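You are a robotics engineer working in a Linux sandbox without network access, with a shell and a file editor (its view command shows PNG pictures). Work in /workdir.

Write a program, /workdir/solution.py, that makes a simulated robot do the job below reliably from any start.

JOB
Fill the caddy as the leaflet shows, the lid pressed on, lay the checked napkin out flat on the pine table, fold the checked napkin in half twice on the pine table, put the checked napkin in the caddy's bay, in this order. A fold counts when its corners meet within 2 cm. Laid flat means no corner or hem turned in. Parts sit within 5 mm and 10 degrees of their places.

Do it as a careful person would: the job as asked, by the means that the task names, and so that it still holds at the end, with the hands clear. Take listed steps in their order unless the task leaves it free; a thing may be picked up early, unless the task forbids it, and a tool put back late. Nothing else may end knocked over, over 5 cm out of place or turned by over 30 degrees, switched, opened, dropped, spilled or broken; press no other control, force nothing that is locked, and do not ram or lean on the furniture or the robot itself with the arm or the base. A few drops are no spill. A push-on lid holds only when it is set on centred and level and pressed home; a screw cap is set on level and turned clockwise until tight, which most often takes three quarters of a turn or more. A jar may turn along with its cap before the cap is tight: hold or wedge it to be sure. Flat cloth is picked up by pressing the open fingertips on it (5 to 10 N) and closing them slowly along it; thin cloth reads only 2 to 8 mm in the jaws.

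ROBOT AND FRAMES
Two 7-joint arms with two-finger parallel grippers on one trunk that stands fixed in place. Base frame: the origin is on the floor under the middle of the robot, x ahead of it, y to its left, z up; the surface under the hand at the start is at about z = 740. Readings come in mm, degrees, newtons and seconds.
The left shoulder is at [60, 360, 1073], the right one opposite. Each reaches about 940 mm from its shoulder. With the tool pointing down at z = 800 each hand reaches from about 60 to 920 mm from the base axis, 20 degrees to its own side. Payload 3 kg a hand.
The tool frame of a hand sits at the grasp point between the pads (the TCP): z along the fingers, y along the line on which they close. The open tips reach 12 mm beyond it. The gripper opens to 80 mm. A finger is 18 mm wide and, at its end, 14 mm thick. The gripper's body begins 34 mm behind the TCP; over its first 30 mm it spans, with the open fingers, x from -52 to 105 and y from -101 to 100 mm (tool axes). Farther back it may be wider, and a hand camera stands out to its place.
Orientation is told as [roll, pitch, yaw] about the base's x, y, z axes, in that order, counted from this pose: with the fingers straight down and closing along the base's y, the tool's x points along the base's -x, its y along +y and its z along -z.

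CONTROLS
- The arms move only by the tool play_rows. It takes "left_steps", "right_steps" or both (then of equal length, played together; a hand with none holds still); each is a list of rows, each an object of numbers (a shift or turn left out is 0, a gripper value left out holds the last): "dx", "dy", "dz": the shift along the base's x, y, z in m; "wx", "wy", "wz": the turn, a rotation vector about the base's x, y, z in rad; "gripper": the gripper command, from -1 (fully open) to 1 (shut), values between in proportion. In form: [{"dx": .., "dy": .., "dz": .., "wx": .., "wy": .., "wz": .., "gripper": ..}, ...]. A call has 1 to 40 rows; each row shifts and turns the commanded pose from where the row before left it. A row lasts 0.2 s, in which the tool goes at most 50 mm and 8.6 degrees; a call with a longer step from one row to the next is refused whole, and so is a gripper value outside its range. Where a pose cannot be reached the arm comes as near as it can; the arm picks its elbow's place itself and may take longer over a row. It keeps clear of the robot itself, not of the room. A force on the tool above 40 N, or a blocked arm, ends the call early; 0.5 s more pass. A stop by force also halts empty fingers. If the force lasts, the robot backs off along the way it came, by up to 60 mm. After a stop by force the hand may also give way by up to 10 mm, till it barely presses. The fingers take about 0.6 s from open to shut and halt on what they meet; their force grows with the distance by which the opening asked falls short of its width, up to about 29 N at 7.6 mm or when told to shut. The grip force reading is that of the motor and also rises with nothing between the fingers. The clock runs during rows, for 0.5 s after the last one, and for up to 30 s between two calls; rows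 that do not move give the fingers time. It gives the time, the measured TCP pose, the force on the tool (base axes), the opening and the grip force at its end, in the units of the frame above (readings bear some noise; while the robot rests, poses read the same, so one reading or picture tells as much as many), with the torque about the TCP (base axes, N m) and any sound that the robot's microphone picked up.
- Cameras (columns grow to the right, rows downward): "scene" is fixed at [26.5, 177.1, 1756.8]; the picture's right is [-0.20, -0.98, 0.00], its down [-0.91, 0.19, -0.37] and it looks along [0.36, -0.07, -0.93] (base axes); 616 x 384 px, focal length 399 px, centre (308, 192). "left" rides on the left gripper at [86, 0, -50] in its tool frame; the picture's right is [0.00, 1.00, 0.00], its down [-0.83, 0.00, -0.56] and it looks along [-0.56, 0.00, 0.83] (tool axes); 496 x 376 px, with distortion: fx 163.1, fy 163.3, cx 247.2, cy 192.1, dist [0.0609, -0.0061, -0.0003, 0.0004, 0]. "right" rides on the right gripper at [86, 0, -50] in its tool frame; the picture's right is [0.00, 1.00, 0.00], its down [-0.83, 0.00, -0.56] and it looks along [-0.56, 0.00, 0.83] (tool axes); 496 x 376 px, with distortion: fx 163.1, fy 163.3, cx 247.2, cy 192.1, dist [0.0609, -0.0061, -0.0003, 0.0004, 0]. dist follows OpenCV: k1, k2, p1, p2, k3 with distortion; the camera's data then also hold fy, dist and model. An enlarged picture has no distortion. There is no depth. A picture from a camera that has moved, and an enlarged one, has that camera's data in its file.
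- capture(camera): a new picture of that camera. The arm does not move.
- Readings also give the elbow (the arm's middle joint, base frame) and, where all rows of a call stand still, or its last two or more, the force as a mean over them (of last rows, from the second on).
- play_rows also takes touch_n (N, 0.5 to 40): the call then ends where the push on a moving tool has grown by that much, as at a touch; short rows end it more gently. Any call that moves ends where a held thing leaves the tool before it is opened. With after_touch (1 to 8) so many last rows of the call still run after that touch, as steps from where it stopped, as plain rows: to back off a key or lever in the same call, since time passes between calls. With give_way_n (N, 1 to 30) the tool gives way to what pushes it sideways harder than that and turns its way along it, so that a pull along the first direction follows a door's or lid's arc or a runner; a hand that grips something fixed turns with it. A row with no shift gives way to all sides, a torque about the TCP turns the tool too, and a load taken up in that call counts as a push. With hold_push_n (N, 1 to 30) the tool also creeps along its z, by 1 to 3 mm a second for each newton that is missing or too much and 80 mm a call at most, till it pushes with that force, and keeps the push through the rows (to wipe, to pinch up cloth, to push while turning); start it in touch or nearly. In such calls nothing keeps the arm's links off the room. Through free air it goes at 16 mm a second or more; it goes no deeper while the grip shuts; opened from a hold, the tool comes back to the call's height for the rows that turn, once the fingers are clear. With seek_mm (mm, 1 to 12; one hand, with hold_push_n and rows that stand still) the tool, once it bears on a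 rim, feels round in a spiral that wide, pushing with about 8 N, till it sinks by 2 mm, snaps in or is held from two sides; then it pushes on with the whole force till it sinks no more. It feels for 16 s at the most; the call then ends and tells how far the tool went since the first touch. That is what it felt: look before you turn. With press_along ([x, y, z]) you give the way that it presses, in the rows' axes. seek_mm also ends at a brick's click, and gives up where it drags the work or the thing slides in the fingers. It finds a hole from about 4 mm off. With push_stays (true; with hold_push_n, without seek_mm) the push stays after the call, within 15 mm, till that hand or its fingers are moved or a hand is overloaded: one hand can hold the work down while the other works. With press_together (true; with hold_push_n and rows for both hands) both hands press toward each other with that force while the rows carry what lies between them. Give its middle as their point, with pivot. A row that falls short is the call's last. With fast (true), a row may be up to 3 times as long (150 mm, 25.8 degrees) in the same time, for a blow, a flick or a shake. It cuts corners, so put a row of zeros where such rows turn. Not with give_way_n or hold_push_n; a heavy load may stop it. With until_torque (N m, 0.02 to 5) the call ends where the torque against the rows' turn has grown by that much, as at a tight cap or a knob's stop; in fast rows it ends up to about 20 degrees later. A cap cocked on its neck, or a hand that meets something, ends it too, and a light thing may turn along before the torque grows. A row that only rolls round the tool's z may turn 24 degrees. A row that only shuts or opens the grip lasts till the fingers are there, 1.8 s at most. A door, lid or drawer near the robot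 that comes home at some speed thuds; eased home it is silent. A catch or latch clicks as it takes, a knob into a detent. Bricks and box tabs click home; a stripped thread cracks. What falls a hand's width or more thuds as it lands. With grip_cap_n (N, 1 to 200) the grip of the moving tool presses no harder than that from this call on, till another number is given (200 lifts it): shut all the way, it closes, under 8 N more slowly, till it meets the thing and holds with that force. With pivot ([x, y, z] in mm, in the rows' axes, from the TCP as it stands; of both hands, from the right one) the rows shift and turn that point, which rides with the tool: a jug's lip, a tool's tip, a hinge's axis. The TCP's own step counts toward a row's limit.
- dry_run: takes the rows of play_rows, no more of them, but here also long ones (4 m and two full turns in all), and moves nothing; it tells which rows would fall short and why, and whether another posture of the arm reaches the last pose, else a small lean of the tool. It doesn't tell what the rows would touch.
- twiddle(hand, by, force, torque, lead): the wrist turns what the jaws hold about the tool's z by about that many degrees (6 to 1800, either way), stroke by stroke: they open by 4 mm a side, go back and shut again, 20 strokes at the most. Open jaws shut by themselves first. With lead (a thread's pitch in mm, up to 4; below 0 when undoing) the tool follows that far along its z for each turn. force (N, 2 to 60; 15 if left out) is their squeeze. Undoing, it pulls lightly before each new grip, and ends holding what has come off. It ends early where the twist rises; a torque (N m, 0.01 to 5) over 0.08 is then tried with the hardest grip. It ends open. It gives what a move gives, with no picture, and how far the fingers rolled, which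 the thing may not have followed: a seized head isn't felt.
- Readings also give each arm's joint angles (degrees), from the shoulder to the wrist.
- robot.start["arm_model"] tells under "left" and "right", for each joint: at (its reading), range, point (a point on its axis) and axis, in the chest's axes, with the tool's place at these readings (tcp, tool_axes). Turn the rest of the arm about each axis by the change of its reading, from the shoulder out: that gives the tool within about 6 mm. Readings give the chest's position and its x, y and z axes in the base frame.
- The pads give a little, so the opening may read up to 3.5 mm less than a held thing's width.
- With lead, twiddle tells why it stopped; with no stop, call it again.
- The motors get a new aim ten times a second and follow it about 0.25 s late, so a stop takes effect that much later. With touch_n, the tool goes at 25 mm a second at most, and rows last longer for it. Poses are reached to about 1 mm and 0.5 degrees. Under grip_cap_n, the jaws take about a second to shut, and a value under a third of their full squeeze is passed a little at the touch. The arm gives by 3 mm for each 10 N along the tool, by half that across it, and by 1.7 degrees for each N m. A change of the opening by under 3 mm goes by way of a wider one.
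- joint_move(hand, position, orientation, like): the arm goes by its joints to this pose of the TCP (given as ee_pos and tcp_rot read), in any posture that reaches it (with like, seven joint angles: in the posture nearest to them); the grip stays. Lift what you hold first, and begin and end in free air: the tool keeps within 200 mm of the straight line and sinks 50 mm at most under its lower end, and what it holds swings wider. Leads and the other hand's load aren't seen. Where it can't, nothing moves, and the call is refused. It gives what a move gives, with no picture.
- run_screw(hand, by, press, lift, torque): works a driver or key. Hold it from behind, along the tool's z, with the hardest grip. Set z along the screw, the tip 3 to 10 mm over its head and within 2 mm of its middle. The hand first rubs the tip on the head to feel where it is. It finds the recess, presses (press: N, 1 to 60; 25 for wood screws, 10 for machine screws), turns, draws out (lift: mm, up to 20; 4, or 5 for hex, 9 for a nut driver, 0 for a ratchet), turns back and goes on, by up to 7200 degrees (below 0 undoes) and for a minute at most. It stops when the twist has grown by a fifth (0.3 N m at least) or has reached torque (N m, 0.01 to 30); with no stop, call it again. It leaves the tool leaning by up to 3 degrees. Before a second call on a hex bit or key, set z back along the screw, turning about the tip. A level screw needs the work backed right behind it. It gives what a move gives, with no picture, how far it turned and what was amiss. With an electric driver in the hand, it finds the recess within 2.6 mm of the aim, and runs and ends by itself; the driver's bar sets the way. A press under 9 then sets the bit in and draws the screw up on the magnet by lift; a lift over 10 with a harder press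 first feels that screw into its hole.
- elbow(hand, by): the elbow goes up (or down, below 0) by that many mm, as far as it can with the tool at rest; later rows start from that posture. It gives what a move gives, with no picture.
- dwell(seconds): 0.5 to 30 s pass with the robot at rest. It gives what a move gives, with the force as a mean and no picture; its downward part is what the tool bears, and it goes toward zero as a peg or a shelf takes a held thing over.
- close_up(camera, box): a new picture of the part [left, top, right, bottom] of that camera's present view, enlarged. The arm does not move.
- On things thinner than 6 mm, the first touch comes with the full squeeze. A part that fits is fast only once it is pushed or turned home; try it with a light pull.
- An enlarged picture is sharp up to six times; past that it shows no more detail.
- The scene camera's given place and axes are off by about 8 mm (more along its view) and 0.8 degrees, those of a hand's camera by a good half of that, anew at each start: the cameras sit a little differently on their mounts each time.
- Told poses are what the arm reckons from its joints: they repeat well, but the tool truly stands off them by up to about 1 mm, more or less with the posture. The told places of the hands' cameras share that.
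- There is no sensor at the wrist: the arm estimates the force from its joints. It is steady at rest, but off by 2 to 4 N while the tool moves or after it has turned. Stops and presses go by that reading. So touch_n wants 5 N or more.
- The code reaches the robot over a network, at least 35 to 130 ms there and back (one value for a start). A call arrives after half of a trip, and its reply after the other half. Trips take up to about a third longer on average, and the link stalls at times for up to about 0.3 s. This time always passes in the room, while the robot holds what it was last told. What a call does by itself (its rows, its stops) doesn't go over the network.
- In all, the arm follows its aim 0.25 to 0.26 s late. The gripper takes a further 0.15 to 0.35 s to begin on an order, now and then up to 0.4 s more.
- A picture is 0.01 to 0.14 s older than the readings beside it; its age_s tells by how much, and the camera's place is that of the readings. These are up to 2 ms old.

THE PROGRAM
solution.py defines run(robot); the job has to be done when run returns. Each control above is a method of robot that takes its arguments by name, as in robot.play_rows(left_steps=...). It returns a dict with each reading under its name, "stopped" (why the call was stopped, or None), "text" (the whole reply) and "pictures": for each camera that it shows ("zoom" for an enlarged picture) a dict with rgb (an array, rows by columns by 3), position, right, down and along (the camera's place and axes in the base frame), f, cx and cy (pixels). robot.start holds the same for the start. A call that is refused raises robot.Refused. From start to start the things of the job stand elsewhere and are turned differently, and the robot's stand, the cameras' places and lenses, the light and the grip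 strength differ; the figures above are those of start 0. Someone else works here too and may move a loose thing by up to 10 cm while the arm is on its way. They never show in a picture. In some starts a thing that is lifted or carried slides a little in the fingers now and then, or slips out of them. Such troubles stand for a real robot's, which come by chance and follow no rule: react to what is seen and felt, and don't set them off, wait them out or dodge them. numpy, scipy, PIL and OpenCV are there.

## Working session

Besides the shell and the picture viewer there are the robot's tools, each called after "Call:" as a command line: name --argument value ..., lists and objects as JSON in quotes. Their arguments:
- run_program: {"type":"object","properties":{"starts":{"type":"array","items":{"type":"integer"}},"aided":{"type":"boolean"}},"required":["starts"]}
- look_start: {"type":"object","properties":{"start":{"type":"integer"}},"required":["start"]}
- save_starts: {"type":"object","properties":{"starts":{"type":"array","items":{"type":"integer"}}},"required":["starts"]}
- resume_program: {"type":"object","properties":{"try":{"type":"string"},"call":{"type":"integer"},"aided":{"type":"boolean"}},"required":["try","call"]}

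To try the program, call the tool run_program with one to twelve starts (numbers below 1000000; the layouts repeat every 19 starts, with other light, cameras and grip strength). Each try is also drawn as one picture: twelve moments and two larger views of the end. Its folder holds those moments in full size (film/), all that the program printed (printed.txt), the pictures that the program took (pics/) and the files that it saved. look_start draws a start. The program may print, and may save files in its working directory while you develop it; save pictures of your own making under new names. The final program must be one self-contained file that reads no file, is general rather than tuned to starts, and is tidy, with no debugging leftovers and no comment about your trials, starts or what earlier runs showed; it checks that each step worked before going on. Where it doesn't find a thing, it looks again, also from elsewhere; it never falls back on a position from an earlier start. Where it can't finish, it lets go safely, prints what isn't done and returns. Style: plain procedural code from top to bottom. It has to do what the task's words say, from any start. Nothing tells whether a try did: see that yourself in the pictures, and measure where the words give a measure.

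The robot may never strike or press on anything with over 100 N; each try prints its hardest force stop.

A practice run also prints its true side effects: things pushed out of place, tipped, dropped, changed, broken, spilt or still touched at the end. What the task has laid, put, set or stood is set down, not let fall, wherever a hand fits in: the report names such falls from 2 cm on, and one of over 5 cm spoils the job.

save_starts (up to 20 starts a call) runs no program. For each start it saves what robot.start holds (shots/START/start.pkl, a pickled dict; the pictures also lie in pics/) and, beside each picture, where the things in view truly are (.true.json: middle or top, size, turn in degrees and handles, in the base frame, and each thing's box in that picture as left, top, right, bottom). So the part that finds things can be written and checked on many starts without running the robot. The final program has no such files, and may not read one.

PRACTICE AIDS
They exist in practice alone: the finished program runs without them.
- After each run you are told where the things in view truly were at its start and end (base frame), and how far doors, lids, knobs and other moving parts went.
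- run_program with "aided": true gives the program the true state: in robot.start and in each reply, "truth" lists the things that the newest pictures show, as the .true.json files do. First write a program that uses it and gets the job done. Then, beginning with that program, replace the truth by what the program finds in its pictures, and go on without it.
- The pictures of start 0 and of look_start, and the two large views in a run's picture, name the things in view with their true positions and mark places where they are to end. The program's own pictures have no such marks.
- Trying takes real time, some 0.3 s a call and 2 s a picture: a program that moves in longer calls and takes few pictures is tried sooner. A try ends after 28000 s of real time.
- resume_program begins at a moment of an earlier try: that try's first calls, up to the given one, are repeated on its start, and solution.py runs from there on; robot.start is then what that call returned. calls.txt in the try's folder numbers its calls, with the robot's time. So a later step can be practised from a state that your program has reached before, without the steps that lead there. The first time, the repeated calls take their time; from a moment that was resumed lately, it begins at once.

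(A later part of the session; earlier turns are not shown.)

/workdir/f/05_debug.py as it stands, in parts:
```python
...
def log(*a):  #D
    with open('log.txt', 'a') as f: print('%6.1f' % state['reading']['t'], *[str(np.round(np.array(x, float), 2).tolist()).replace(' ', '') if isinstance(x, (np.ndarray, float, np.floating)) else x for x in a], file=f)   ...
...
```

Call:
run_program --starts '[89,88,76,85,91,86,87,78,83,92,94,81]' --aided true

```text
start 89: the program ran to its end; ended at 760 s after 491 calls; force stops 14, the hardest at 40 N; side effects: none; picture: runs/048_start89/film.png
truly, at the start (base frame, mm): supper caddy middle [495.0, 9.0, 755.0], turned -90.0 degrees; chili shaker middle [433.0, 187.0, 772.0], turned 98.0 degrees; salt shaker middle [323.0, 86.0, 784.0], turned -177.0 degrees; pepper shaker middle [363.0, 211.0, 772.0], turned 119.0 degrees; butter pot middle [305.0, -19.0, 773.0], turned -62.0 degrees; butter pot lid middle [277.0, -109.0, 765.0], turned 144.0 degrees; checked napkin middle [402.0, 389.0, 757.0], its own corners [[442.0, 426.0, 741.0], [490.0, 354.0, 761.0], [413.0, 296.0, 741.0], [307.0, 490.0, 741.0]], 33% lying open; pine table top [645.0, 300.0, 740.0], turned 90.0 degrees; caddy's bay top [495.0, 45.0, 746.0], turned 90.0 degrees; shaker board middle [314.0, -15.0, 746.0], turned -92.0 degrees
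truly, at the end (base frame, mm): supper caddy middle [495.0, 9.0, 755.0], turned -90.0 degrees; chili shaker middle [472.0, -102.0, 778.0], turned 47.0 degrees; salt shaker middle [573.0, -102.0, 778.0], turned 153.0 degrees; pepper shaker middle [523.0, -103.0, 778.0], turned 109.0 degrees; butter pot middle [419.0, -103.0, 767.0], turned -61.0 degrees; butter pot lid middle [419.0, -103.0, 795.0], turned 124.0 degrees; checked napkin middle [495.0, 49.0, 749.0], its own corners [[569.0, 128.0, 747.0], [571.0, 127.0, 747.0], [584.0, 112.0, 756.0], [570.0, 128.0, 759.0]], 26% lying open; pine table top [645.0, 300.0, 740.0], turned 90.0 degrees; caddy's bay top [495.0, 45.0, 746.0], turned 90.0 degrees

start 88: the program ran to its end; ended at 679 s after 430 calls; force stops 2, the hardest at 40 N; side effects: none; picture: runs/048_start88/film.png
truly, at the start (base frame, mm): supper caddy middle [595.0, -41.0, 755.0], turned -89.0 degrees; chili shaker middle [451.0, 182.0, 772.0], turned 135.0 degrees; salt shaker middle [417.0, -239.0, 772.0], turned 16.0 degrees; pepper shaker middle [367.0, 112.0, 772.0], turned -115.0 degrees; butter pot middle [399.0, -27.0, 773.0], turned 13.0 degrees; butter pot lid middle [432.0, -105.0, 765.0], turned 83.0 degrees; checked napkin middle [608.0, 323.0, 755.0], its own corners [[644.0, 354.0, 741.0], [705.0, 295.0, 762.0], [588.0, 259.0, 741.0], [535.0, 434.0, 742.0]], 32% lying open; pine table top [745.0, 250.0, 740.0], turned 90.0 degrees; caddy's bay top [595.0, -5.0, 746.0], turned 91.0 degrees; shaker board middle [424.0, -21.0, 746.0], turned -89.0 degrees
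truly, at the end (base frame, mm): supper caddy middle [595.0, -41.0, 755.0], turned -89.0 degrees; chili shaker middle [574.0, -152.0, 778.0], turned 104.0 degrees; salt shaker middle [675.0, -151.0, 778.0], turned 16.0 degrees; pepper shaker middle [626.0, -152.0, 778.0], turned -155.0 degrees; butter pot middle [522.0, -153.0, 767.0], turned 13.0 degrees; butter pot lid middle [522.0, -153.0, 795.0], turned 73.0 degrees; checked napkin middle [515.0, 406.0, 748.0], its own corners [[400.0, 595.0, 741.0], [500.0, 426.0, 741.0], [522.0, 267.0, 744.0], [533.0, 426.0, 741.0]], 39% lying open; pine table top [745.0, 250.0, 740.0], turned 90.0 degrees; caddy's bay top [595.0, -5.0, 746.0], turned 91.0 degrees
Not done: the napkin does not lie flat

start 76: the program ran to its end; ended at 799 s after 583 calls; force stops 18, the hardest at 59 N; side effects: none; picture: runs/048_start76/film.png
truly, at the start (base frame, mm): supper caddy middle [495.0, -41.0, 755.0], turned -90.0 degrees; chili shaker middle [261.0, 58.0, 772.0], turned -145.0 degrees; salt shaker middle [364.0, 163.0, 772.0], turned 178.0 degrees; pepper shaker middle [347.0, 3.0, 784.0], turned -169.0 degrees; butter pot middle [286.0, 191.0, 761.0], turned -9.0 degrees; butter pot lid middle [310.0, -243.0, 753.0], turned 76.0 degrees; checked napkin middle [447.0, 365.0, 754.0], its own corners [[479.0, 393.0, 741.0], [528.0, 325.0, 746.0], [481.0, 238.0, 741.0], [339.0, 461.0, 741.0]], 33% lying open; pine table top [645.0, 250.0, 740.0], turned 90.0 degrees; caddy's bay top [495.0, -5.0, 746.0], turned 90.0 degrees; caddy leaflet middle [846.0, 238.0, 873.0], turned -90.0 degrees; shaker board middle [320.0, -35.0, 746.0], turned -90.0 degrees
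truly, at the end (base frame, mm): supper caddy middle [495.0, -41.0, 755.0], turned -90.0 degrees; chili shaker middle [472.0, -152.0, 778.0], turned -175.0 degrees; salt shaker middle [575.0, -152.0, 778.0], turned 138.0 degrees; pepper shaker middle [523.0, -152.0, 778.0], turned 161.0 degrees; butter pot middle [421.0, -153.0, 767.0], turned -14.0 degrees; butter pot lid middle [421.0, -153.0, 795.0], turned 76.0 degrees; checked napkin middle [483.0, 296.0, 741.0], its own corners [[626.0, 125.0, 741.0], [338.0, 153.0, 755.0], [338.0, 470.0, 749.0], [655.0, 442.0, 742.0]], 95% lying open; pine table top [645.0, 250.0, 740.0], turned 90.0 degrees; caddy's bay top [495.0, -5.0, 746.0], turned 90.0 degrees
Not done: the napkin does not lie flat

start 85: the program ran to its end; ended at 675 s after 459 calls; force stops 10, the hardest at 40 N; side effects: none; picture: runs/048_start85/film.png
truly, at the start (base frame, mm): supper caddy middle [547.0, -180.0, 755.0], turned -89.0 degrees; chili shaker middle [340.0, -301.0, 784.0], turned -38.0 degrees; salt shaker middle [390.0, 19.0, 772.0], turned 2.0 degrees; pepper shaker middle [315.0, -132.0, 772.0], turned -142.0 degrees; butter pot middle [341.0, -221.0, 773.0], turned 77.0 degrees; butter pot lid middle [420.0, -393.0, 753.0], turned 169.0 degrees; checked napkin middle [467.0, 130.0, 755.0], its own corners [[508.0, 154.0, 741.0], [553.0, 84.0, 753.0], [498.0, 14.0, 741.0], [358.0, 227.0, 741.0]], 35% lying open; pine table top [695.0, 100.0, 740.0], turned 90.0 degrees; caddy's bay top [546.0, -144.0, 746.0], turned 91.0 degrees; caddy leaflet middle [865.0, 54.0, 873.0], turned -88.0 degrees; shaker board middle [370.0, -185.0, 746.0], turned -90.0 degrees
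truly, at the end (base frame, mm): supper caddy middle [547.0, -180.0, 755.0], turned -89.0 degrees; chili shaker middle [527.0, -292.0, 778.0], turned -37.0 degrees; salt shaker middle [631.0, -289.0, 778.0], turned -37.0 degrees; pepper shaker middle [579.0, -291.0, 778.0], turned -172.0 degrees; butter pot middle [476.0, -294.0, 767.0], turned 3.0 degrees; butter pot lid middle [476.0, -294.0, 795.0], turned -171.0 degrees; checked napkin middle [551.0, -139.0, 749.0], its own corners [[625.0, -51.0, 749.0], [616.0, -55.0, 750.0], [627.0, -79.0, 759.0], [623.0, -51.0, 747.0]], 26% lying open; pine table top [695.0, 100.0, 740.0], turned 90.0 degrees; caddy's bay top [546.0, -144.0, 746.0], turned 91.0 degrees

start 91: the program ran to its end; ended at 459 s after 390 calls; force stops 0; side effects: none; picture: runs/048_start91/film.png
truly, at the start (base frame, mm): supper caddy middle [595.0, -71.0, 755.0], turned 178.0 degrees; chili shaker middle [335.0, -74.0, 784.0], turned 98.0 degrees; salt shaker middle [389.0, -326.0, 772.0], turned -140.0 degrees; pepper shaker middle [323.0, -349.0, 772.0], turned -43.0 degrees; butter pot middle [373.0, 68.0, 761.0], turned 71.0 degrees; butter pot lid middle [525.0, -266.0, 753.0], turned -44.0 degrees; checked napkin middle [488.0, 237.0, 755.0], its own corners [[529.0, 263.0, 741.0], [577.0, 213.0, 757.0], [498.0, 107.0, 741.0], [393.0, 334.0, 741.0]], 34% lying open; pine table top [695.0, 150.0, 740.0], turned 90.0 degrees; caddy's bay top [631.0, -72.0, 746.0], turned -2.0 degrees; shaker board middle [370.0, -135.0, 746.0], turned -90.0 degrees
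truly, at the end (base frame, mm): supper caddy middle [594.0, -71.0, 755.0], turned 178.0 degrees; chili shaker middle [483.0, -44.0, 778.0], turned 118.0 degrees; salt shaker middle [480.0, -147.0, 778.0], turned -121.0 degrees; pepper shaker middle [482.0, -96.0, 778.0], turned -23.0 degrees; butter pot middle [485.0, 9.0, 767.0], turned 81.0 degrees; butter pot lid middle [485.0, 9.0, 795.0], turned -60.0 degrees; checked napkin middle [488.0, 239.0, 754.0], its own corners [[529.0, 263.0, 741.0], [577.0, 213.0, 756.0], [499.0, 113.0, 741.0], [393.0, 335.0, 741.0]], 33% lying open; pine table top [695.0, 150.0, 740.0], turned 90.0 degrees; caddy's bay top [630.0, -72.0, 746.0], turned -2.0 degrees
Not done: the napkin does not lie flat

start 86: the program ran to its end; ended at 854 s after 545 calls; force stops 1, the hardest at 40 N; side effects: none; picture: runs/048_start86/film.png
truly, at the start (base frame, mm): supper caddy middle [543.0, -201.0, 755.0], turned -88.0 degrees; chili shaker middle [422.0, 23.0, 772.0], turned -87.0 degrees; salt shaker middle [366.0, 25.0, 756.0], turned -178.0 degrees; pepper shaker middle [311.0, -310.0, 772.0], turned -152.0 degrees; butter pot middle [369.0, -399.0, 761.0], turned 124.0 degrees; butter pot lid middle [340.0, -207.0, 765.0], turned -13.0 degrees; checked napkin middle [534.0, 144.0, 756.0], its own corners [[560.0, 173.0, 740.0], [602.0, 145.0, 759.0], [515.0, 40.0, 741.0], [441.0, 237.0, 741.0]], 33% lying open; pine table top [695.0, 100.0, 740.0], turned 90.0 degrees; caddy's bay top [542.0, -165.0, 746.0], turned 92.0 degrees; shaker board middle [370.0, -185.0, 746.0], turned -90.0 degrees; caddy leaflet middle [866.0, 28.0, 873.0], turned -110.0 degrees
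truly, at the end (base frame, mm): supper caddy middle [549.0, -197.0, 755.0], turned -90.0 degrees; chili shaker middle [526.0, -308.0, 778.0], turned -128.0 degrees; salt shaker middle [629.0, -308.0, 778.0], turned 83.0 degrees; pepper shaker middle [578.0, -309.0, 778.0], turned -152.0 degrees; butter pot middle [474.0, -307.0, 767.0], turned -176.0 degrees; butter pot lid middle [474.0, -307.0, 795.0], turned -33.0 degrees; checked napkin middle [550.0, -168.0, 749.0], its own corners [[624.0, -85.0, 750.0], [619.0, -85.0, 754.0], [633.0, -105.0, 748.0], [623.0, -83.0, 749.0]], 26% lying open; pine table top [695.0, 100.0, 740.0], turned 90.0 degrees; caddy's bay top [548.0, -161.0, 746.0], turned 90.0 degrees

start 87: the program ran to its end; ended at 660 s after 430 calls; force stops 4, the hardest at 40 N; side effects: none; picture: runs/048_start87/film.png
truly, at the start (base frame, mm): supper caddy middle [539.0, -142.0, 755.0], turned -91.0 degrees; chili shaker middle [361.0, -102.0, 784.0], turned 6.0 degrees; salt shaker middle [423.0, 100.0, 772.0], turned 8.0 degrees; pepper shaker middle [346.0, 122.0, 772.0], turned -148.0 degrees; butter pot middle [311.0, -161.0, 766.0], turned 103.0 degrees; butter pot lid middle [350.0, -264.0, 762.0], turned -145.0 degrees; checked napkin middle [519.0, 258.0, 758.0], its own corners [[552.0, 281.0, 741.0], [615.0, 217.0, 769.0], [587.0, 200.0, 747.0], [391.0, 348.0, 746.0]], 28% lying open; pine table top [695.0, 200.0, 740.0], turned 90.0 degrees; caddy's bay top [540.0, -106.0, 746.0], turned 89.0 degrees; shaker board middle [369.0, -99.0, 746.0], turned -89.0 degrees
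truly, at the end (base frame, mm): supper caddy middle [539.0, -142.0, 755.0], turned -91.0 degrees; chili shaker middle [515.0, -253.0, 778.0], turned -24.0 degrees; salt shaker middle [618.0, -254.0, 778.0], turned -32.0 degrees; pepper shaker middle [565.0, -254.0, 778.0], turned 162.0 degrees; butter pot middle [463.0, -253.0, 767.0], turned 114.0 degrees; butter pot lid middle [463.0, -253.0, 795.0], turned -113.0 degrees; checked napkin middle [542.0, -114.0, 749.0], its own corners [[617.0, -33.0, 752.0], [610.0, -38.0, 751.0], [623.0, -49.0, 751.0], [620.0, -38.0, 751.0]], 26% lying open; pine table top [695.0, 200.0, 740.0], turned 90.0 degrees; caddy's bay top [540.0, -106.0, 746.0], turned 89.0 degrees

start 78: the program ran to its end; ended at 823 s after 524 calls; force stops 5, the hardest at 40 N; side effects: none; picture: runs/048_start78/film.png
truly, at the start (base frame, mm): supper caddy middle [595.0, -91.0, 755.0], turned -90.0 degrees; chili shaker middle [404.0, 106.0, 772.0], turned -128.0 degrees; salt shaker middle [391.0, -84.0, 784.0], turned -106.0 degrees; pepper shaker middle [396.0, 16.0, 784.0], turned 89.0 degrees; butter pot middle [401.0, -182.0, 773.0], turned -91.0 degrees; butter pot lid middle [376.0, -304.0, 760.0], turned -53.0 degrees; checked napkin middle [495.0, 226.0, 755.0], its own corners [[524.0, 254.0, 740.0], [596.0, 212.0, 752.0], [490.0, 101.0, 741.0], [365.0, 300.0, 742.0]], 38% lying open; pine table top [745.0, 200.0, 740.0], turned 90.0 degrees; caddy's bay top [595.0, -55.0, 746.0], turned 90.0 degrees; shaker board middle [402.0, -122.0, 746.0], turned -91.0 degrees; caddy leaflet middle [956.0, 138.0, 873.0], turned -76.0 degrees
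truly, at the end (base frame, mm): supper caddy middle [595.0, -91.0, 755.0], turned -90.0 degrees; chili shaker middle [571.0, -203.0, 778.0], turned -158.0 degrees; salt shaker middle [673.0, -201.0, 778.0], turned -137.0 degrees; pepper shaker middle [622.0, -203.0, 778.0], turned 59.0 degrees; butter pot middle [520.0, -202.0, 767.0], turned -71.0 degrees; butter pot lid middle [520.0, -202.0, 795.0], turned -75.0 degrees; checked napkin middle [599.0, -50.0, 749.0], its own corners [[675.0, 30.0, 753.0], [671.0, 32.0, 757.0], [688.0, -4.0, 761.0], [674.0, 30.0, 751.0]], 26% lying open; pine table top [745.0, 200.0, 740.0], turned 90.0 degrees; caddy's bay top [595.0, -55.0, 746.0], turned 90.0 degrees

start 83: the program ran to its end; ended at 985 s after 612 calls; force stops 9, the hardest at 40 N; side effects: none; picture: runs/048_start83/film.png
truly, at the start (base frame, mm): supper caddy middle [545.0, -41.0, 755.0], turned -90.0 degrees; chili shaker middle [378.0, 22.0, 784.0], turned -17.0 degrees; salt shaker middle [401.0, -70.0, 784.0], turned -13.0 degrees; pepper shaker middle [398.0, 147.0, 772.0], turned 16.0 degrees; butter pot middle [346.0, -175.0, 773.0], turned 81.0 degrees; butter pot lid middle [430.0, -245.0, 753.0], turned -72.0 degrees; checked napkin middle [533.0, 320.0, 757.0], its own corners [[563.0, 352.0, 741.0], [618.0, 285.0, 741.0], [550.0, 188.0, 741.0], [442.0, 408.0, 741.0]], 32% lying open; pine table top [695.0, 250.0, 740.0], turned 90.0 degrees; caddy's bay top [545.0, -5.0, 746.0], turned 90.0 degrees; shaker board middle [370.0, -35.0, 746.0], turned -90.0 degrees; caddy leaflet middle [893.0, 189.0, 873.0], turned -76.0 degrees
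truly, at the end (base frame, mm): supper caddy middle [545.0, -41.0, 755.0], turned -90.0 degrees; chili shaker middle [522.0, -153.0, 778.0], turned -47.0 degrees; salt shaker middle [624.0, -153.0, 778.0], turned -32.0 degrees; pepper shaker middle [573.0, -151.0, 778.0], turned 47.0 degrees; butter pot middle [471.0, -151.0, 767.0], turned 101.0 degrees; butter pot lid middle [471.0, -151.0, 795.0], turned -96.0 degrees; checked napkin middle [551.0, -6.0, 749.0], its own corners [[634.0, 68.0, 747.0], [622.0, 51.0, 750.0], [628.0, 71.0, 753.0], [632.0, 62.0, 755.0]], 25% lying open; pine table top [695.0, 250.0, 740.0], turned 90.0 degrees; caddy's bay top [545.0, -5.0, 746.0], turned 90.0 degrees

start 92: the program ran to its end; ended at 224 s after 145 calls; force stops 0; side effects: none; picture: runs/048_start92/film.png
truly, at the start (base frame, mm): supper caddy middle [545.0, -191.0, 755.0], turned -90.0 degrees; chili shaker middle [306.0, -211.0, 772.0], turned 152.0 degrees; salt shaker middle [320.0, 28.0, 772.0], turned -42.0 degrees; pepper shaker middle [382.0, 26.0, 772.0], turned 122.0 degrees; butter pot middle [386.0, -259.0, 773.0], turned 13.0 degrees; butter pot lid middle [373.0, -355.0, 765.0], turned -41.0 degrees; checked napkin middle [554.0, 181.0, 757.0], its own corners [[591.0, 217.0, 741.0], [641.0, 147.0, 762.0], [576.0, 68.0, 741.0], [459.0, 285.0, 741.0]], 32% lying open; pine table top [695.0, 100.0, 740.0], turned 90.0 degrees; caddy's bay top [545.0, -155.0, 746.0], turned 90.0 degrees; shaker board middle [363.0, -197.0, 746.0], turned -89.0 degrees
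truly, at the end (base frame, mm): supper caddy middle [545.0, -191.0, 755.0], turned -90.0 degrees; chili shaker middle [522.0, -302.0, 778.0], turned 133.0 degrees; salt shaker middle [625.0, -302.0, 778.0], turned -82.0 degrees; pepper shaker middle [573.0, -302.0, 778.0], turned 82.0 degrees; butter pot middle [409.0, -306.0, 772.0], turned 21.0 degrees; butter pot lid middle [545.0, -144.0, 759.0], turned -31.0 degrees; checked napkin middle [554.0, 181.0, 757.0], its own corners [[591.0, 217.0, 741.0], [641.0, 147.0, 762.0], [576.0, 68.0, 741.0], [459.0, 285.0, 741.0]], 32% lying open; pine table top [695.0, 100.0, 740.0], turned 90.0 degrees; caddy's bay top [545.0, -155.0, 746.0], turned 90.0 degrees
Not done: no place was found for the pot

start 94: the program ran to its end; ended at 1090 s after 765 calls; force stops 6, the hardest at 40 N; side effects: none; picture: runs/048_start94/film.png
truly, at the start (base frame, mm): supper caddy middle [547.0, -158.0, 755.0], turned -91.0 degrees; chili shaker middle [380.0, -24.0, 784.0], turned 112.0 degrees; salt shaker middle [385.0, -95.0, 784.0], turned -131.0 degrees; pepper shaker middle [319.0, 21.0, 772.0], turned 175.0 degrees; butter pot middle [422.0, 58.0, 761.0], turned 67.0 degrees; butter pot lid middle [322.0, -300.0, 762.0], turned -145.0 degrees; checked napkin middle [532.0, 202.0, 755.0], its own corners [[568.0, 230.0, 741.0], [620.0, 172.0, 741.0], [549.0, 82.0, 741.0], [409.0, 283.0, 741.0]], 35% lying open; pine table top [695.0, 150.0, 740.0], turned 90.0 degrees; caddy's bay top [548.0, -122.0, 746.0], turned 89.0 degrees; shaker board middle [363.0, -147.0, 746.0], turned -93.0 degrees; caddy leaflet middle [889.0, 107.0, 873.0], turned -97.0 degrees
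truly, at the end (base frame, mm): supper caddy middle [547.0, -158.0, 755.0], turned -91.0 degrees; chili shaker middle [522.0, -269.0, 778.0], turned 73.0 degrees; salt shaker middle [624.0, -271.0, 778.0], turned -161.0 degrees; pepper shaker middle [574.0, -270.0, 778.0], turned 95.0 degrees; butter pot middle [471.0, -270.0, 767.0], turned 72.0 degrees; butter pot lid middle [471.0, -270.0, 795.0], turned -85.0 degrees; checked napkin middle [462.0, 357.0, 748.0], its own corners [[484.0, 186.0, 741.0], [420.0, 373.0, 771.0], [497.0, 361.0, 745.0], [526.0, 219.0, 741.0]], 33% lying open; pine table top [695.0, 150.0, 740.0], turned 90.0 degrees; caddy's bay top [548.0, -122.0, 746.0], turned 89.0 degrees
Not done: the napkin does not lie flat

start 81: the program ran to its end; ended at 628 s after 390 calls; force stops 1, the hardest at 40 N; side effects: none; picture: runs/048_start81/film.png
truly, at the start (base frame, mm): supper caddy middle [586.0, -82.0, 755.0], turned -90.0 degrees; chili shaker middle [466.0, 111.0, 772.0], turned 49.0 degrees; salt shaker middle [445.0, -19.0, 784.0], turned -90.0 degrees; pepper shaker middle [363.0, -53.0, 772.0], turned 53.0 degrees; butter pot middle [364.0, -135.0, 767.0], turned -29.0 degrees; butter pot lid middle [466.0, -292.0, 753.0], turned -117.0 degrees; checked napkin middle [552.0, 244.0, 755.0], its own corners [[589.0, 281.0, 741.0], [639.0, 206.0, 747.0], [578.0, 124.0, 741.0], [431.0, 329.0, 744.0]], 37% lying open; pine table top [745.0, 200.0, 740.0], turned 90.0 degrees; caddy's bay top [586.0, -46.0, 746.0], turned 90.0 degrees; shaker board middle [420.0, -85.0, 746.0], turned -90.0 degrees
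truly, at the end (base frame, mm): supper caddy middle [586.0, -82.0, 755.0], turned -90.0 degrees; chili shaker middle [564.0, -193.0, 778.0], turned 18.0 degrees; salt shaker middle [666.0, -194.0, 778.0], turned -110.0 degrees; pepper shaker middle [615.0, -193.0, 778.0], turned 23.0 degrees; butter pot middle [510.0, -191.0, 767.0], turned -16.0 degrees; butter pot lid middle [510.0, -191.0, 795.0], turned -107.0 degrees; checked napkin middle [597.0, -52.0, 749.0], its own corners [[678.0, 25.0, 750.0], [676.0, 21.0, 754.0], [684.0, 1.0, 747.0], [676.0, 24.0, 749.0]], 26% lying open; pine table top [745.0, 200.0, 740.0], turned 90.0 degrees; caddy's bay top [586.0, -46.0, 746.0], turned 90.0 degrees
```

```bash
cd /workdir; cat > fs.py <<'E'
import sys,glob,re,numpy as np
# fold statistics: corner offsets at each look after FLAT
for d in sorted(glob.glob('runs/'+sys.argv[1]+'*')):
    L=open(d+'/log.txt').read().split('\n'); print('==',d[5:],*[l.split()[0]+':'+l.split()[1] for l in L if re.search(r'FILLED|FLAT|DONE|GIVEUP',l)])
    on=False
    for i,l in enumerate(L):
        if 'FLAT' in l: on=True
        if 'corners' in l: on=False
        if not on: continue
        m=re.search(r'TRUE (\w+) (\[\[.*\]\])',l)
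        if ' pinch ' in l: print('     ',l.strip(),end='')
        if m and m.group(1) in('look','bay','landed'):
            c=np.array(eval(m.group(2)),float); D=np.linalg.norm(c[:,None]-c,axis=-1)
            q=next((x for x in L[i:i+6] if 'QUAD' in x),'') if m.group(1)!='landed' else ''
            q=' '.join(q.split()[3:]).replace('.0,',',').replace('.0]',']')
            if D.max()<120: s='max %d '%D.max()+str((c-c.mean(0)).round().astype(int).tolist()).replace(' ','')
            else:
                s=' '.join('%d-%d:%s'%(a,b,str((c[a]-c[b]).astype(int).tolist()).replace(' ','')) for a in range(4) for b in range(a) if D[a,b]<100)
            print('\n  ',l.split()[0],m.group(1),s,'|',q,end='')
    print()
E
python3 fs.py 048 | grep -v '^$' | cut -c1-200
```

```text
== 048_start76 216.8:FILLED 311.7:FLAT 794.8:GIVEUP
      340.0 pinch 1.6 1.9
   347.7 landed 2-1:[-24,5,34] 3-0:[-18,-10,44] | 
   363.8 look 2-1:[-30,2,12] 3-0:[-30,-12,27] | [329,162,319,148] [2,5,7,0] 7.18 0.49 weave 0.38
   368.7 bay 2-1:[-30,2,12] 3-0:[-30,-12,27] | 
   371.2 look 2-1:[-30,2,12] 3-0:[-30,-12,27] |       393.4 pinch 1.9
   406.9 look 2-0:[-52,37,-1] | 
== 048_start78 186.5:FILLED 632.8:FLAT 818.2:DONE
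      667.3 pinch 1.7 1.7
   675.1 landed 2-1:[15,-5,-36] 3-0:[10,-12,-22] | 
   688.7 look 2-1:[1,-3,-5] 3-0:[1,-8,1] | [328,160,327,159] [1,2,1,1] 2.82 0.51 weave 0.81
   707.8 look 2-1:[-3,-2,-5] 3-0:[-8,-2,1] | [163,327,158,330] [3,0,1,3] 3.34 0.51 weave 0.83      740.9 pinch 2.3 7.6
   750.0 landed max 44 [[17,0,-14],[-13,5,18],[-14,-2,8],[9,-2,-12]] | 
   762.2 look max 14 [[4,0,-3],[7,3,2],[-7,-1,4],[-4,-2,-2]] | [161,161,157,163] [2,3,2,1] 2.8 0.25 weave 0.77
   787.6 look max 14 [[-1,4,-3],[-3,7,1],[1,-7,4],[2,-4,-3]] | [160,153,166,162] [2,1,0,2] 4.32 0.25 weave 0.85      808.8 pinch 2.1
   818.2 bay max 40 [[-2,8,-2],[-6,10,2],[11,-26,6],[-3,8,-4]] | [160,167,170,151] [2,2,9,1] 8.76 0.26 weave 0.22
== 048_start81 197.6:FILLED 424.8:FLAT 623.2:DONE
      460.0 pinch 1.6 1.6
   468.2 landed 2-1:[20,-5,-19] 3-0:[18,-5,-35] | 
   480.8 look 2-1:[-1,-1,-3] 3-0:[-1,-4,-1] | [330,160,323,159] [4,2,1,1] 3.62 0.51 weave 0.88
   500.1 look 2-1:[-2,0,-3] 3-0:[-3,1,0] | [160,324,160,325] [1,1,1,1] 2.34 0.51 weave 0.89      544.9 pinch 3.1 2.3
   554.4 landed max 48 [[17,-4,-16],[-14,6,20],[-16,0,13],[13,-3,-17]] | 
   567.1 look max 11 [[-2,0,-2],[6,3,0],[0,-4,3],[-4,1,-2]] | [160,163,160,163] [1,1,3,5] 5.11 0.25 weave 0.93
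   591.0 look max 11 [[0,-2,-2],[-3,6,0],[3,0,4],[-1,-5,-2]] | [165,161,162,160] [1,7,4,0] 7.07 0.25 weave 0.92      613.6 pinch 5.9
   623.2 bay max 24 [[0,7,0],[-2,3,4],[6,-17,-3],[-2,6,-1]] | [159,172,164,154] [1,4,10,1] 10.36 0.25 weave 0.34
== 048_start83 213.8:FILLED 313.3:FLAT 794.4:FLAT 980.9:DONE
      345.9 pinch 0.0 2.0
   357.1 look  | [317,327,322,312] [1,2,4,0] 4.41 1.0 weave 0.78      396.7 pinch 2.4 2.4
   405.6 landed 2-1:[-23,5,39] 3-0:[-20,-6,20] | 
   419.0 look 2-1:[13,2,5] 3-0:[3,-4,11] | [325,164,323,158] [0,4,1,0] 3.91 0.51 weave 0.9
   441.7 look 2-1:[0,-13,5] 3-0:[-5,-2,11] | [161,321,164,328] [2,1,3,2] 3.14 0.51 weave 0.86      476.9 pinch 2.4 2.0
   485.4 landed 2-0:[-34,-14,31] 3-0:[-5,-4,9] 3-2:[29,10,-22] | 
   503.8 look 2-0:[60,15,11] 3-0:[-1,-4,6] 3-2:[-61,-19,-5] | [167,178,157,189] [9,1,4,2] 9.39 0.29 weave 0.01
   510.1 bay 2-0:[60,15,11] 3-0:[-1,-4,6] 3-2:[-61,-19,-5] | 
   512.3 look 2-0:[60,15,11] 3-0:[-1,-4,6] 3-2:[-61,-19,-5] |       538.0 pinch 2.0
   551.7 look 2-0:[-41,62,18] 3-0:[35,81,8] 3-2:[76,19,-10] |       826.9 pinch 1.6 10.0
   835.0 landed 1-0:[-24,-13,25] 3-2:[26,4,-31] | 
   848.7 look 1-0:[-13,-14,9] 3-2:[8,6,1] | [327,159,320,159] [2,3,0,1] 3.59 0.51 weave 0.84
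   868.8 look 1-0:[-15,13,9] 3-2:[6,-9,1] | [161,322,159,322] [1,0,1,0] 4.0 0.5 weave 0.86      911.5 pinch 2.4 2.8
   919.0 landed max 55 [[20,-8,-24],[2,2,-15],[-10,6,21],[-10,0,18]] | 
   931.9 look max 21 [[6,-5,-6],[-11,6,0],[8,2,0],[-2,-3,6]] | [161,160,158,162] [1,3,2,7] 6.9 0.25 weave 0.67
   955.2 look max 21 [[6,6,-5],[-6,-11,1],[-2,8,-1],[3,-3,6]] | [160,157,164,163] [2,1,5,2] 5.46 0.25 weave 0.86      971.2 pinch 7.2
   980.9 bay max 21 [[5,5,-4],[-7,-12,-1],[-1,8,2],[3,-1,4]] | [160,159,163,162] [2,3,5,1] 5.12 0.25 weave 0.81
== 048_start85 204.8:FILLED 482.2:FLAT 669.9:DONE
      518.8 pinch 1.8 1.8
   526.5 landed 2-1:[23,-12,-22] 3-0:[20,-1,-37] | 
   538.3 look 2-1:[7,-10,-11] 3-0:[0,-2,-4] | [329,160,324,161] [2,2,1,2] 2.28 0.51 weave 0.88
   557.6 look 2-1:[-10,-7,-10] 3-0:[-3,0,-4] | [161,323,159,328] [2,1,0,1] 2.55 0.51 weave 0.9      596.6 pinch 9.6 2.1
   604.1 landed max 50 [[15,-6,-17],[-13,12,20],[-14,-2,17],[13,-4,-20]] | 
   615.5 look max 16 [[4,-2,-3],[3,5,-2],[-8,-2,8],[2,0,-3]] | [163,160,159,166] [2,2,3,6] 5.84 0.26 weave 0.89
   638.8 look max 16 [[2,4,-3],[-4,3,-2],[2,-8,8],[0,2,-3]] | [161,160,166,163] [1,1,6,2] 6.39 0.26 weave 0.9      660.3 pinch 2.1
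   669.9 bay max 30 [[2,8,-2],[-7,4,-1],[4,-20,8],[0,8,-4]] | [159,164,170,155] [1,1,5,1] 5.25 0.26 weave 0.7
== 048_start86 497.7:FILLED 666.7:FLAT 847.7:DONE
      700.7 pinch 1.5 1.7
   708.7 landed 2-1:[20,0,-24] 3-0:[17,-3,-30] | 
   720.6 look 2-1:[2,0,-1] 3-0:[1,-2,-1] | [328,161,326,160] [3,3,1,4] 3.77 0.51 weave 0.88
   740.2 look 2-1:[1,-3,0] 3-0:[0,-1,-1] | [162,325,162,330] [5,1,2,3] 4.87 0.52 weave 0.84      774.8 pinch 2.7 2.3
   782.6 landed max 50 [[13,-4,-19],[-11,6,24],[-15,1,14],[12,-4,-19]] | 
   795.3 look max 14 [[3,0,-1],[3,4,2],[-9,-4,2],[3,0,-2]] | [162,160,161,160] [1,1,4,6] 5.94 0.25 weave 0.87
   819.8 look max 13 [[0,2,-2],[-4,4,2],[4,-8,2],[0,2,-2]] | [161,162,163,162] [1,2,7,1] 7.12 0.26 weave 0.85      838.0 pinch 2.5
   847.7 bay max 25 [[-1,4,0],[-6,4,4],[8,-16,-2],[-2,6,-1]] | [159,168,167,157] [2,0,11,1] 11.25 0.26 weave 0.85
== 048_start87 195.0:FILLED 472.7:FLAT 654.0:DONE
      509.2 pinch 1.6 1.7
   516.8 landed 2-1:[21,-2,-21] 3-0:[18,-8,-29] | 
   528.7 look 2-1:[11,0,-6] 3-0:[7,-9,1] | [326,161,324,155] [3,1,7,8] 7.81 0.5 weave 0.87
   548.9 look 2-1:[-1,-11,-6] 3-0:[-8,-8,0] | [156,324,161,331] [9,2,1,10] 10.03 0.5 weave 0.78      586.5 pinch 2.6 2.2
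   594.0 landed max 45 [[18,-1,-15],[-13,8,17],[-14,-1,14],[8,-7,-15]] | 
   605.9 look max 14 [[6,2,-2],[2,6,-1],[-6,-4,2],[-2,-4,0]] | [160,161,157,164] [3,1,6,9] 9.11 0.25 weave 0.79
   628.9 look max 14 [[-2,7,-1],[-6,3,-1],[4,-6,2],[4,-3,0]] | [162,159,164,158] [1,6,10,1] 9.51 0.25 weave 0.85      644.8 pinch 2.3
   654.0 bay max 17 [[0,6,1],[-8,2,0],[6,-10,0],[2,2,0]] | [161,162,165,156] [2,2,7,0] 6.53 0.25 weave 0.66
== 048_start88 194.1:FILLED 670.9:GIVEUP
== 048_start89 178.7:FILLED 549.7:FLAT 757.1:DONE
      594.6 pinch 2.1 1.8
   602.6 landed 1-0:[18,-2,-35] 3-2:[-19,10,30] | 
   618.1 look 1-0:[2,-1,0] 3-2:[-1,7,5] | [326,161,320,159] [2,3,3,1] 3.5 0.5 weave 0.9
   639.5 look 1-0:[-1,-2,0] 3-2:[7,4,3] | [158,322,159,321] [3,2,1,3] 3.11 0.5 weave 0.87      681.4 pinch 2.1 8.5
   689.3 landed max 47 [[18,0,-14],[17,-2,-14],[-14,-1,12],[-20,2,14]] | 
   702.4 look max 12 [[-2,3,-5],[-4,0,-5],[1,-3,6],[4,1,4]] | [163,160,161,162] [2,1,9,2] 8.53 0.25 weave 0.53
   727.2 look max 13 [[-3,-2,-5],[0,-4,-5],[4,1,6],[0,4,4]] | [163,163,163,163] [1,9,1,1] 9.38 0.26 weave 0.55      747.0 pinch 2.5
   757.1 bay max 23 [[-4,4,-5],[-2,3,-5],[10,-12,4],[-4,4,7]] | [161,173,165,156] [1,3,11,0] 10.57 0.26 weave 0.71
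== 048_start91 229.8:FILLED 455.9:GIVEUP
== 048_start92 212.5:GIVEUP
== 048_start94 211.2:FILLED 704.5:FLAT 1086.0:GIVEUP
      740.4 pinch 1.9 1.9
   748.2 landed 2-1:[-25,0,37] 3-0:[-22,-11,36] | 
   762.2 look 2-1:[-12,0,3] 3-0:[-12,-8,4] | [331,162,323,162] [2,1,1,1] 4.23 0.52 weave 0.86
   784.3 look 2-1:[0,12,3] 3-0:[-6,13,4] | [164,328,165,327] [2,1,0,3] 4.89 0.53 weave 0.82      831.8 pinch 2.6 8.9
   839.4 landed 2-0:[-39,5,37] 3-0:[-7,14,3] 3-2:[32,9,-34] | 
   851.5 look 2-0:[11,11,11] 3-0:[-6,14,1] 3-2:[-17,3,-10] | [163,165,159,165] [2,4,7,8] 8.08 0.26 weave 0.01
   856.5 bay 2-0:[11,11,11] 3-0:[-6,14,1] 3-2:[-17,3,-10] | 
   858.6 look 2-0:[11,11,11] 3-0:[-6,14,1] 3-2:[-17,3,-10] |       883.6 pinch 2.2
   902.4 look 2-1:[77,-12,-26] 3-0:[42,33,0] | 
```

```bash
cd /workdir; ls; wc -l f/*; cat mk.sh cl.sh lg.sh sh.sh
```

```text
b.sh
cl.sh
cnt
dev.py
ed.py
f
fs.py
hm.py
hp.py
ids.py
kin.py
lg.sh
looks.py
m.py
mk.sh
mm.py
pics
pp.py
rs.py
runs
sh.sh
sheet.py
shots
solution.py
src
start0
t1.py
t10.py
t11.py
t12.py
t13.py
t14.py
t15.py
t16.py
t17.py
t18.py
t19.py
t2.py
t20.py
t21.py
t22.py
t3.py
t4.py
t5.py
t6.py
t7.py
t8.py
t9.py
util.py
v
wv.py
x1.py
x10.py
x2.py
x3.py
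x4.py
x5.py
x6.py
x7.py
x8.py
x9.py
   22 f/05_debug.py
   54 f/10_base.py
  157 f/20_motion.py
  115 f/30_cam.py
   97 f/40_caddy_vis.py
  169 f/50_parts_vis.py
  374 f/60_fill.py
  141 f/70_cloth_vis.py
  524 f/80_napkin.py
    6 f/85_begin.py
   36 f/90_main.py
 1695 total
#!/bin/bash
# mk.sh [main file] : dev build;  mk.sh final : without the #D lines
cd /workdir
if [ "$1" = final ]; then cat f/[1-9]*.py | grep -v '#D$' > solution.py
else cat f/10_base.py f/05_debug.py f/[2-8]*.py ${1:-f/90_main.py} > solution.py; fi
python3 -c "import solution" && wc -l solution.py; date
#!/bin/bash
# cl.sh run : cloth log without plain moves
sed -n '/FILLED/,$p' runs/$1/log.txt | grep -v "  dry" | awk -v all=${ALL:-0} '!/ #[0-9]+ /|| all==1 || /row [0-9]|reach/' | sed 's/ \+/ /g; s/\.0\b//g; s/{.stops so far[^}]*}//; s/\([0-9][0-9]\)\.[0-9]\+\([],]\)/\1\2/g' | cut -c1-${W:-190}
#!/bin/bash
# lg.sh run from to : compact log
awk -v a=${2:-0} -v b=${3:-99999} '$1+0>=a && $1+0<=b' runs/$1/log.txt | grep -v "  cand\|  dry" | sed 's/ \+/ /g; s/\.0\b//g' | cut -c1-${W:-170}
#!/bin/bash
awk -v a=$2 -v b=$3 '$1+0>=a && $1+0<=b' runs/$1/log.txt | sed 's/{.stop.*//; s/ \+/ /g; s/ j[-0-9]\+,[-0-9,]*//g; s/(the readings.*//; s/\.0\b//g' | cut -c1-${W:-190}
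```

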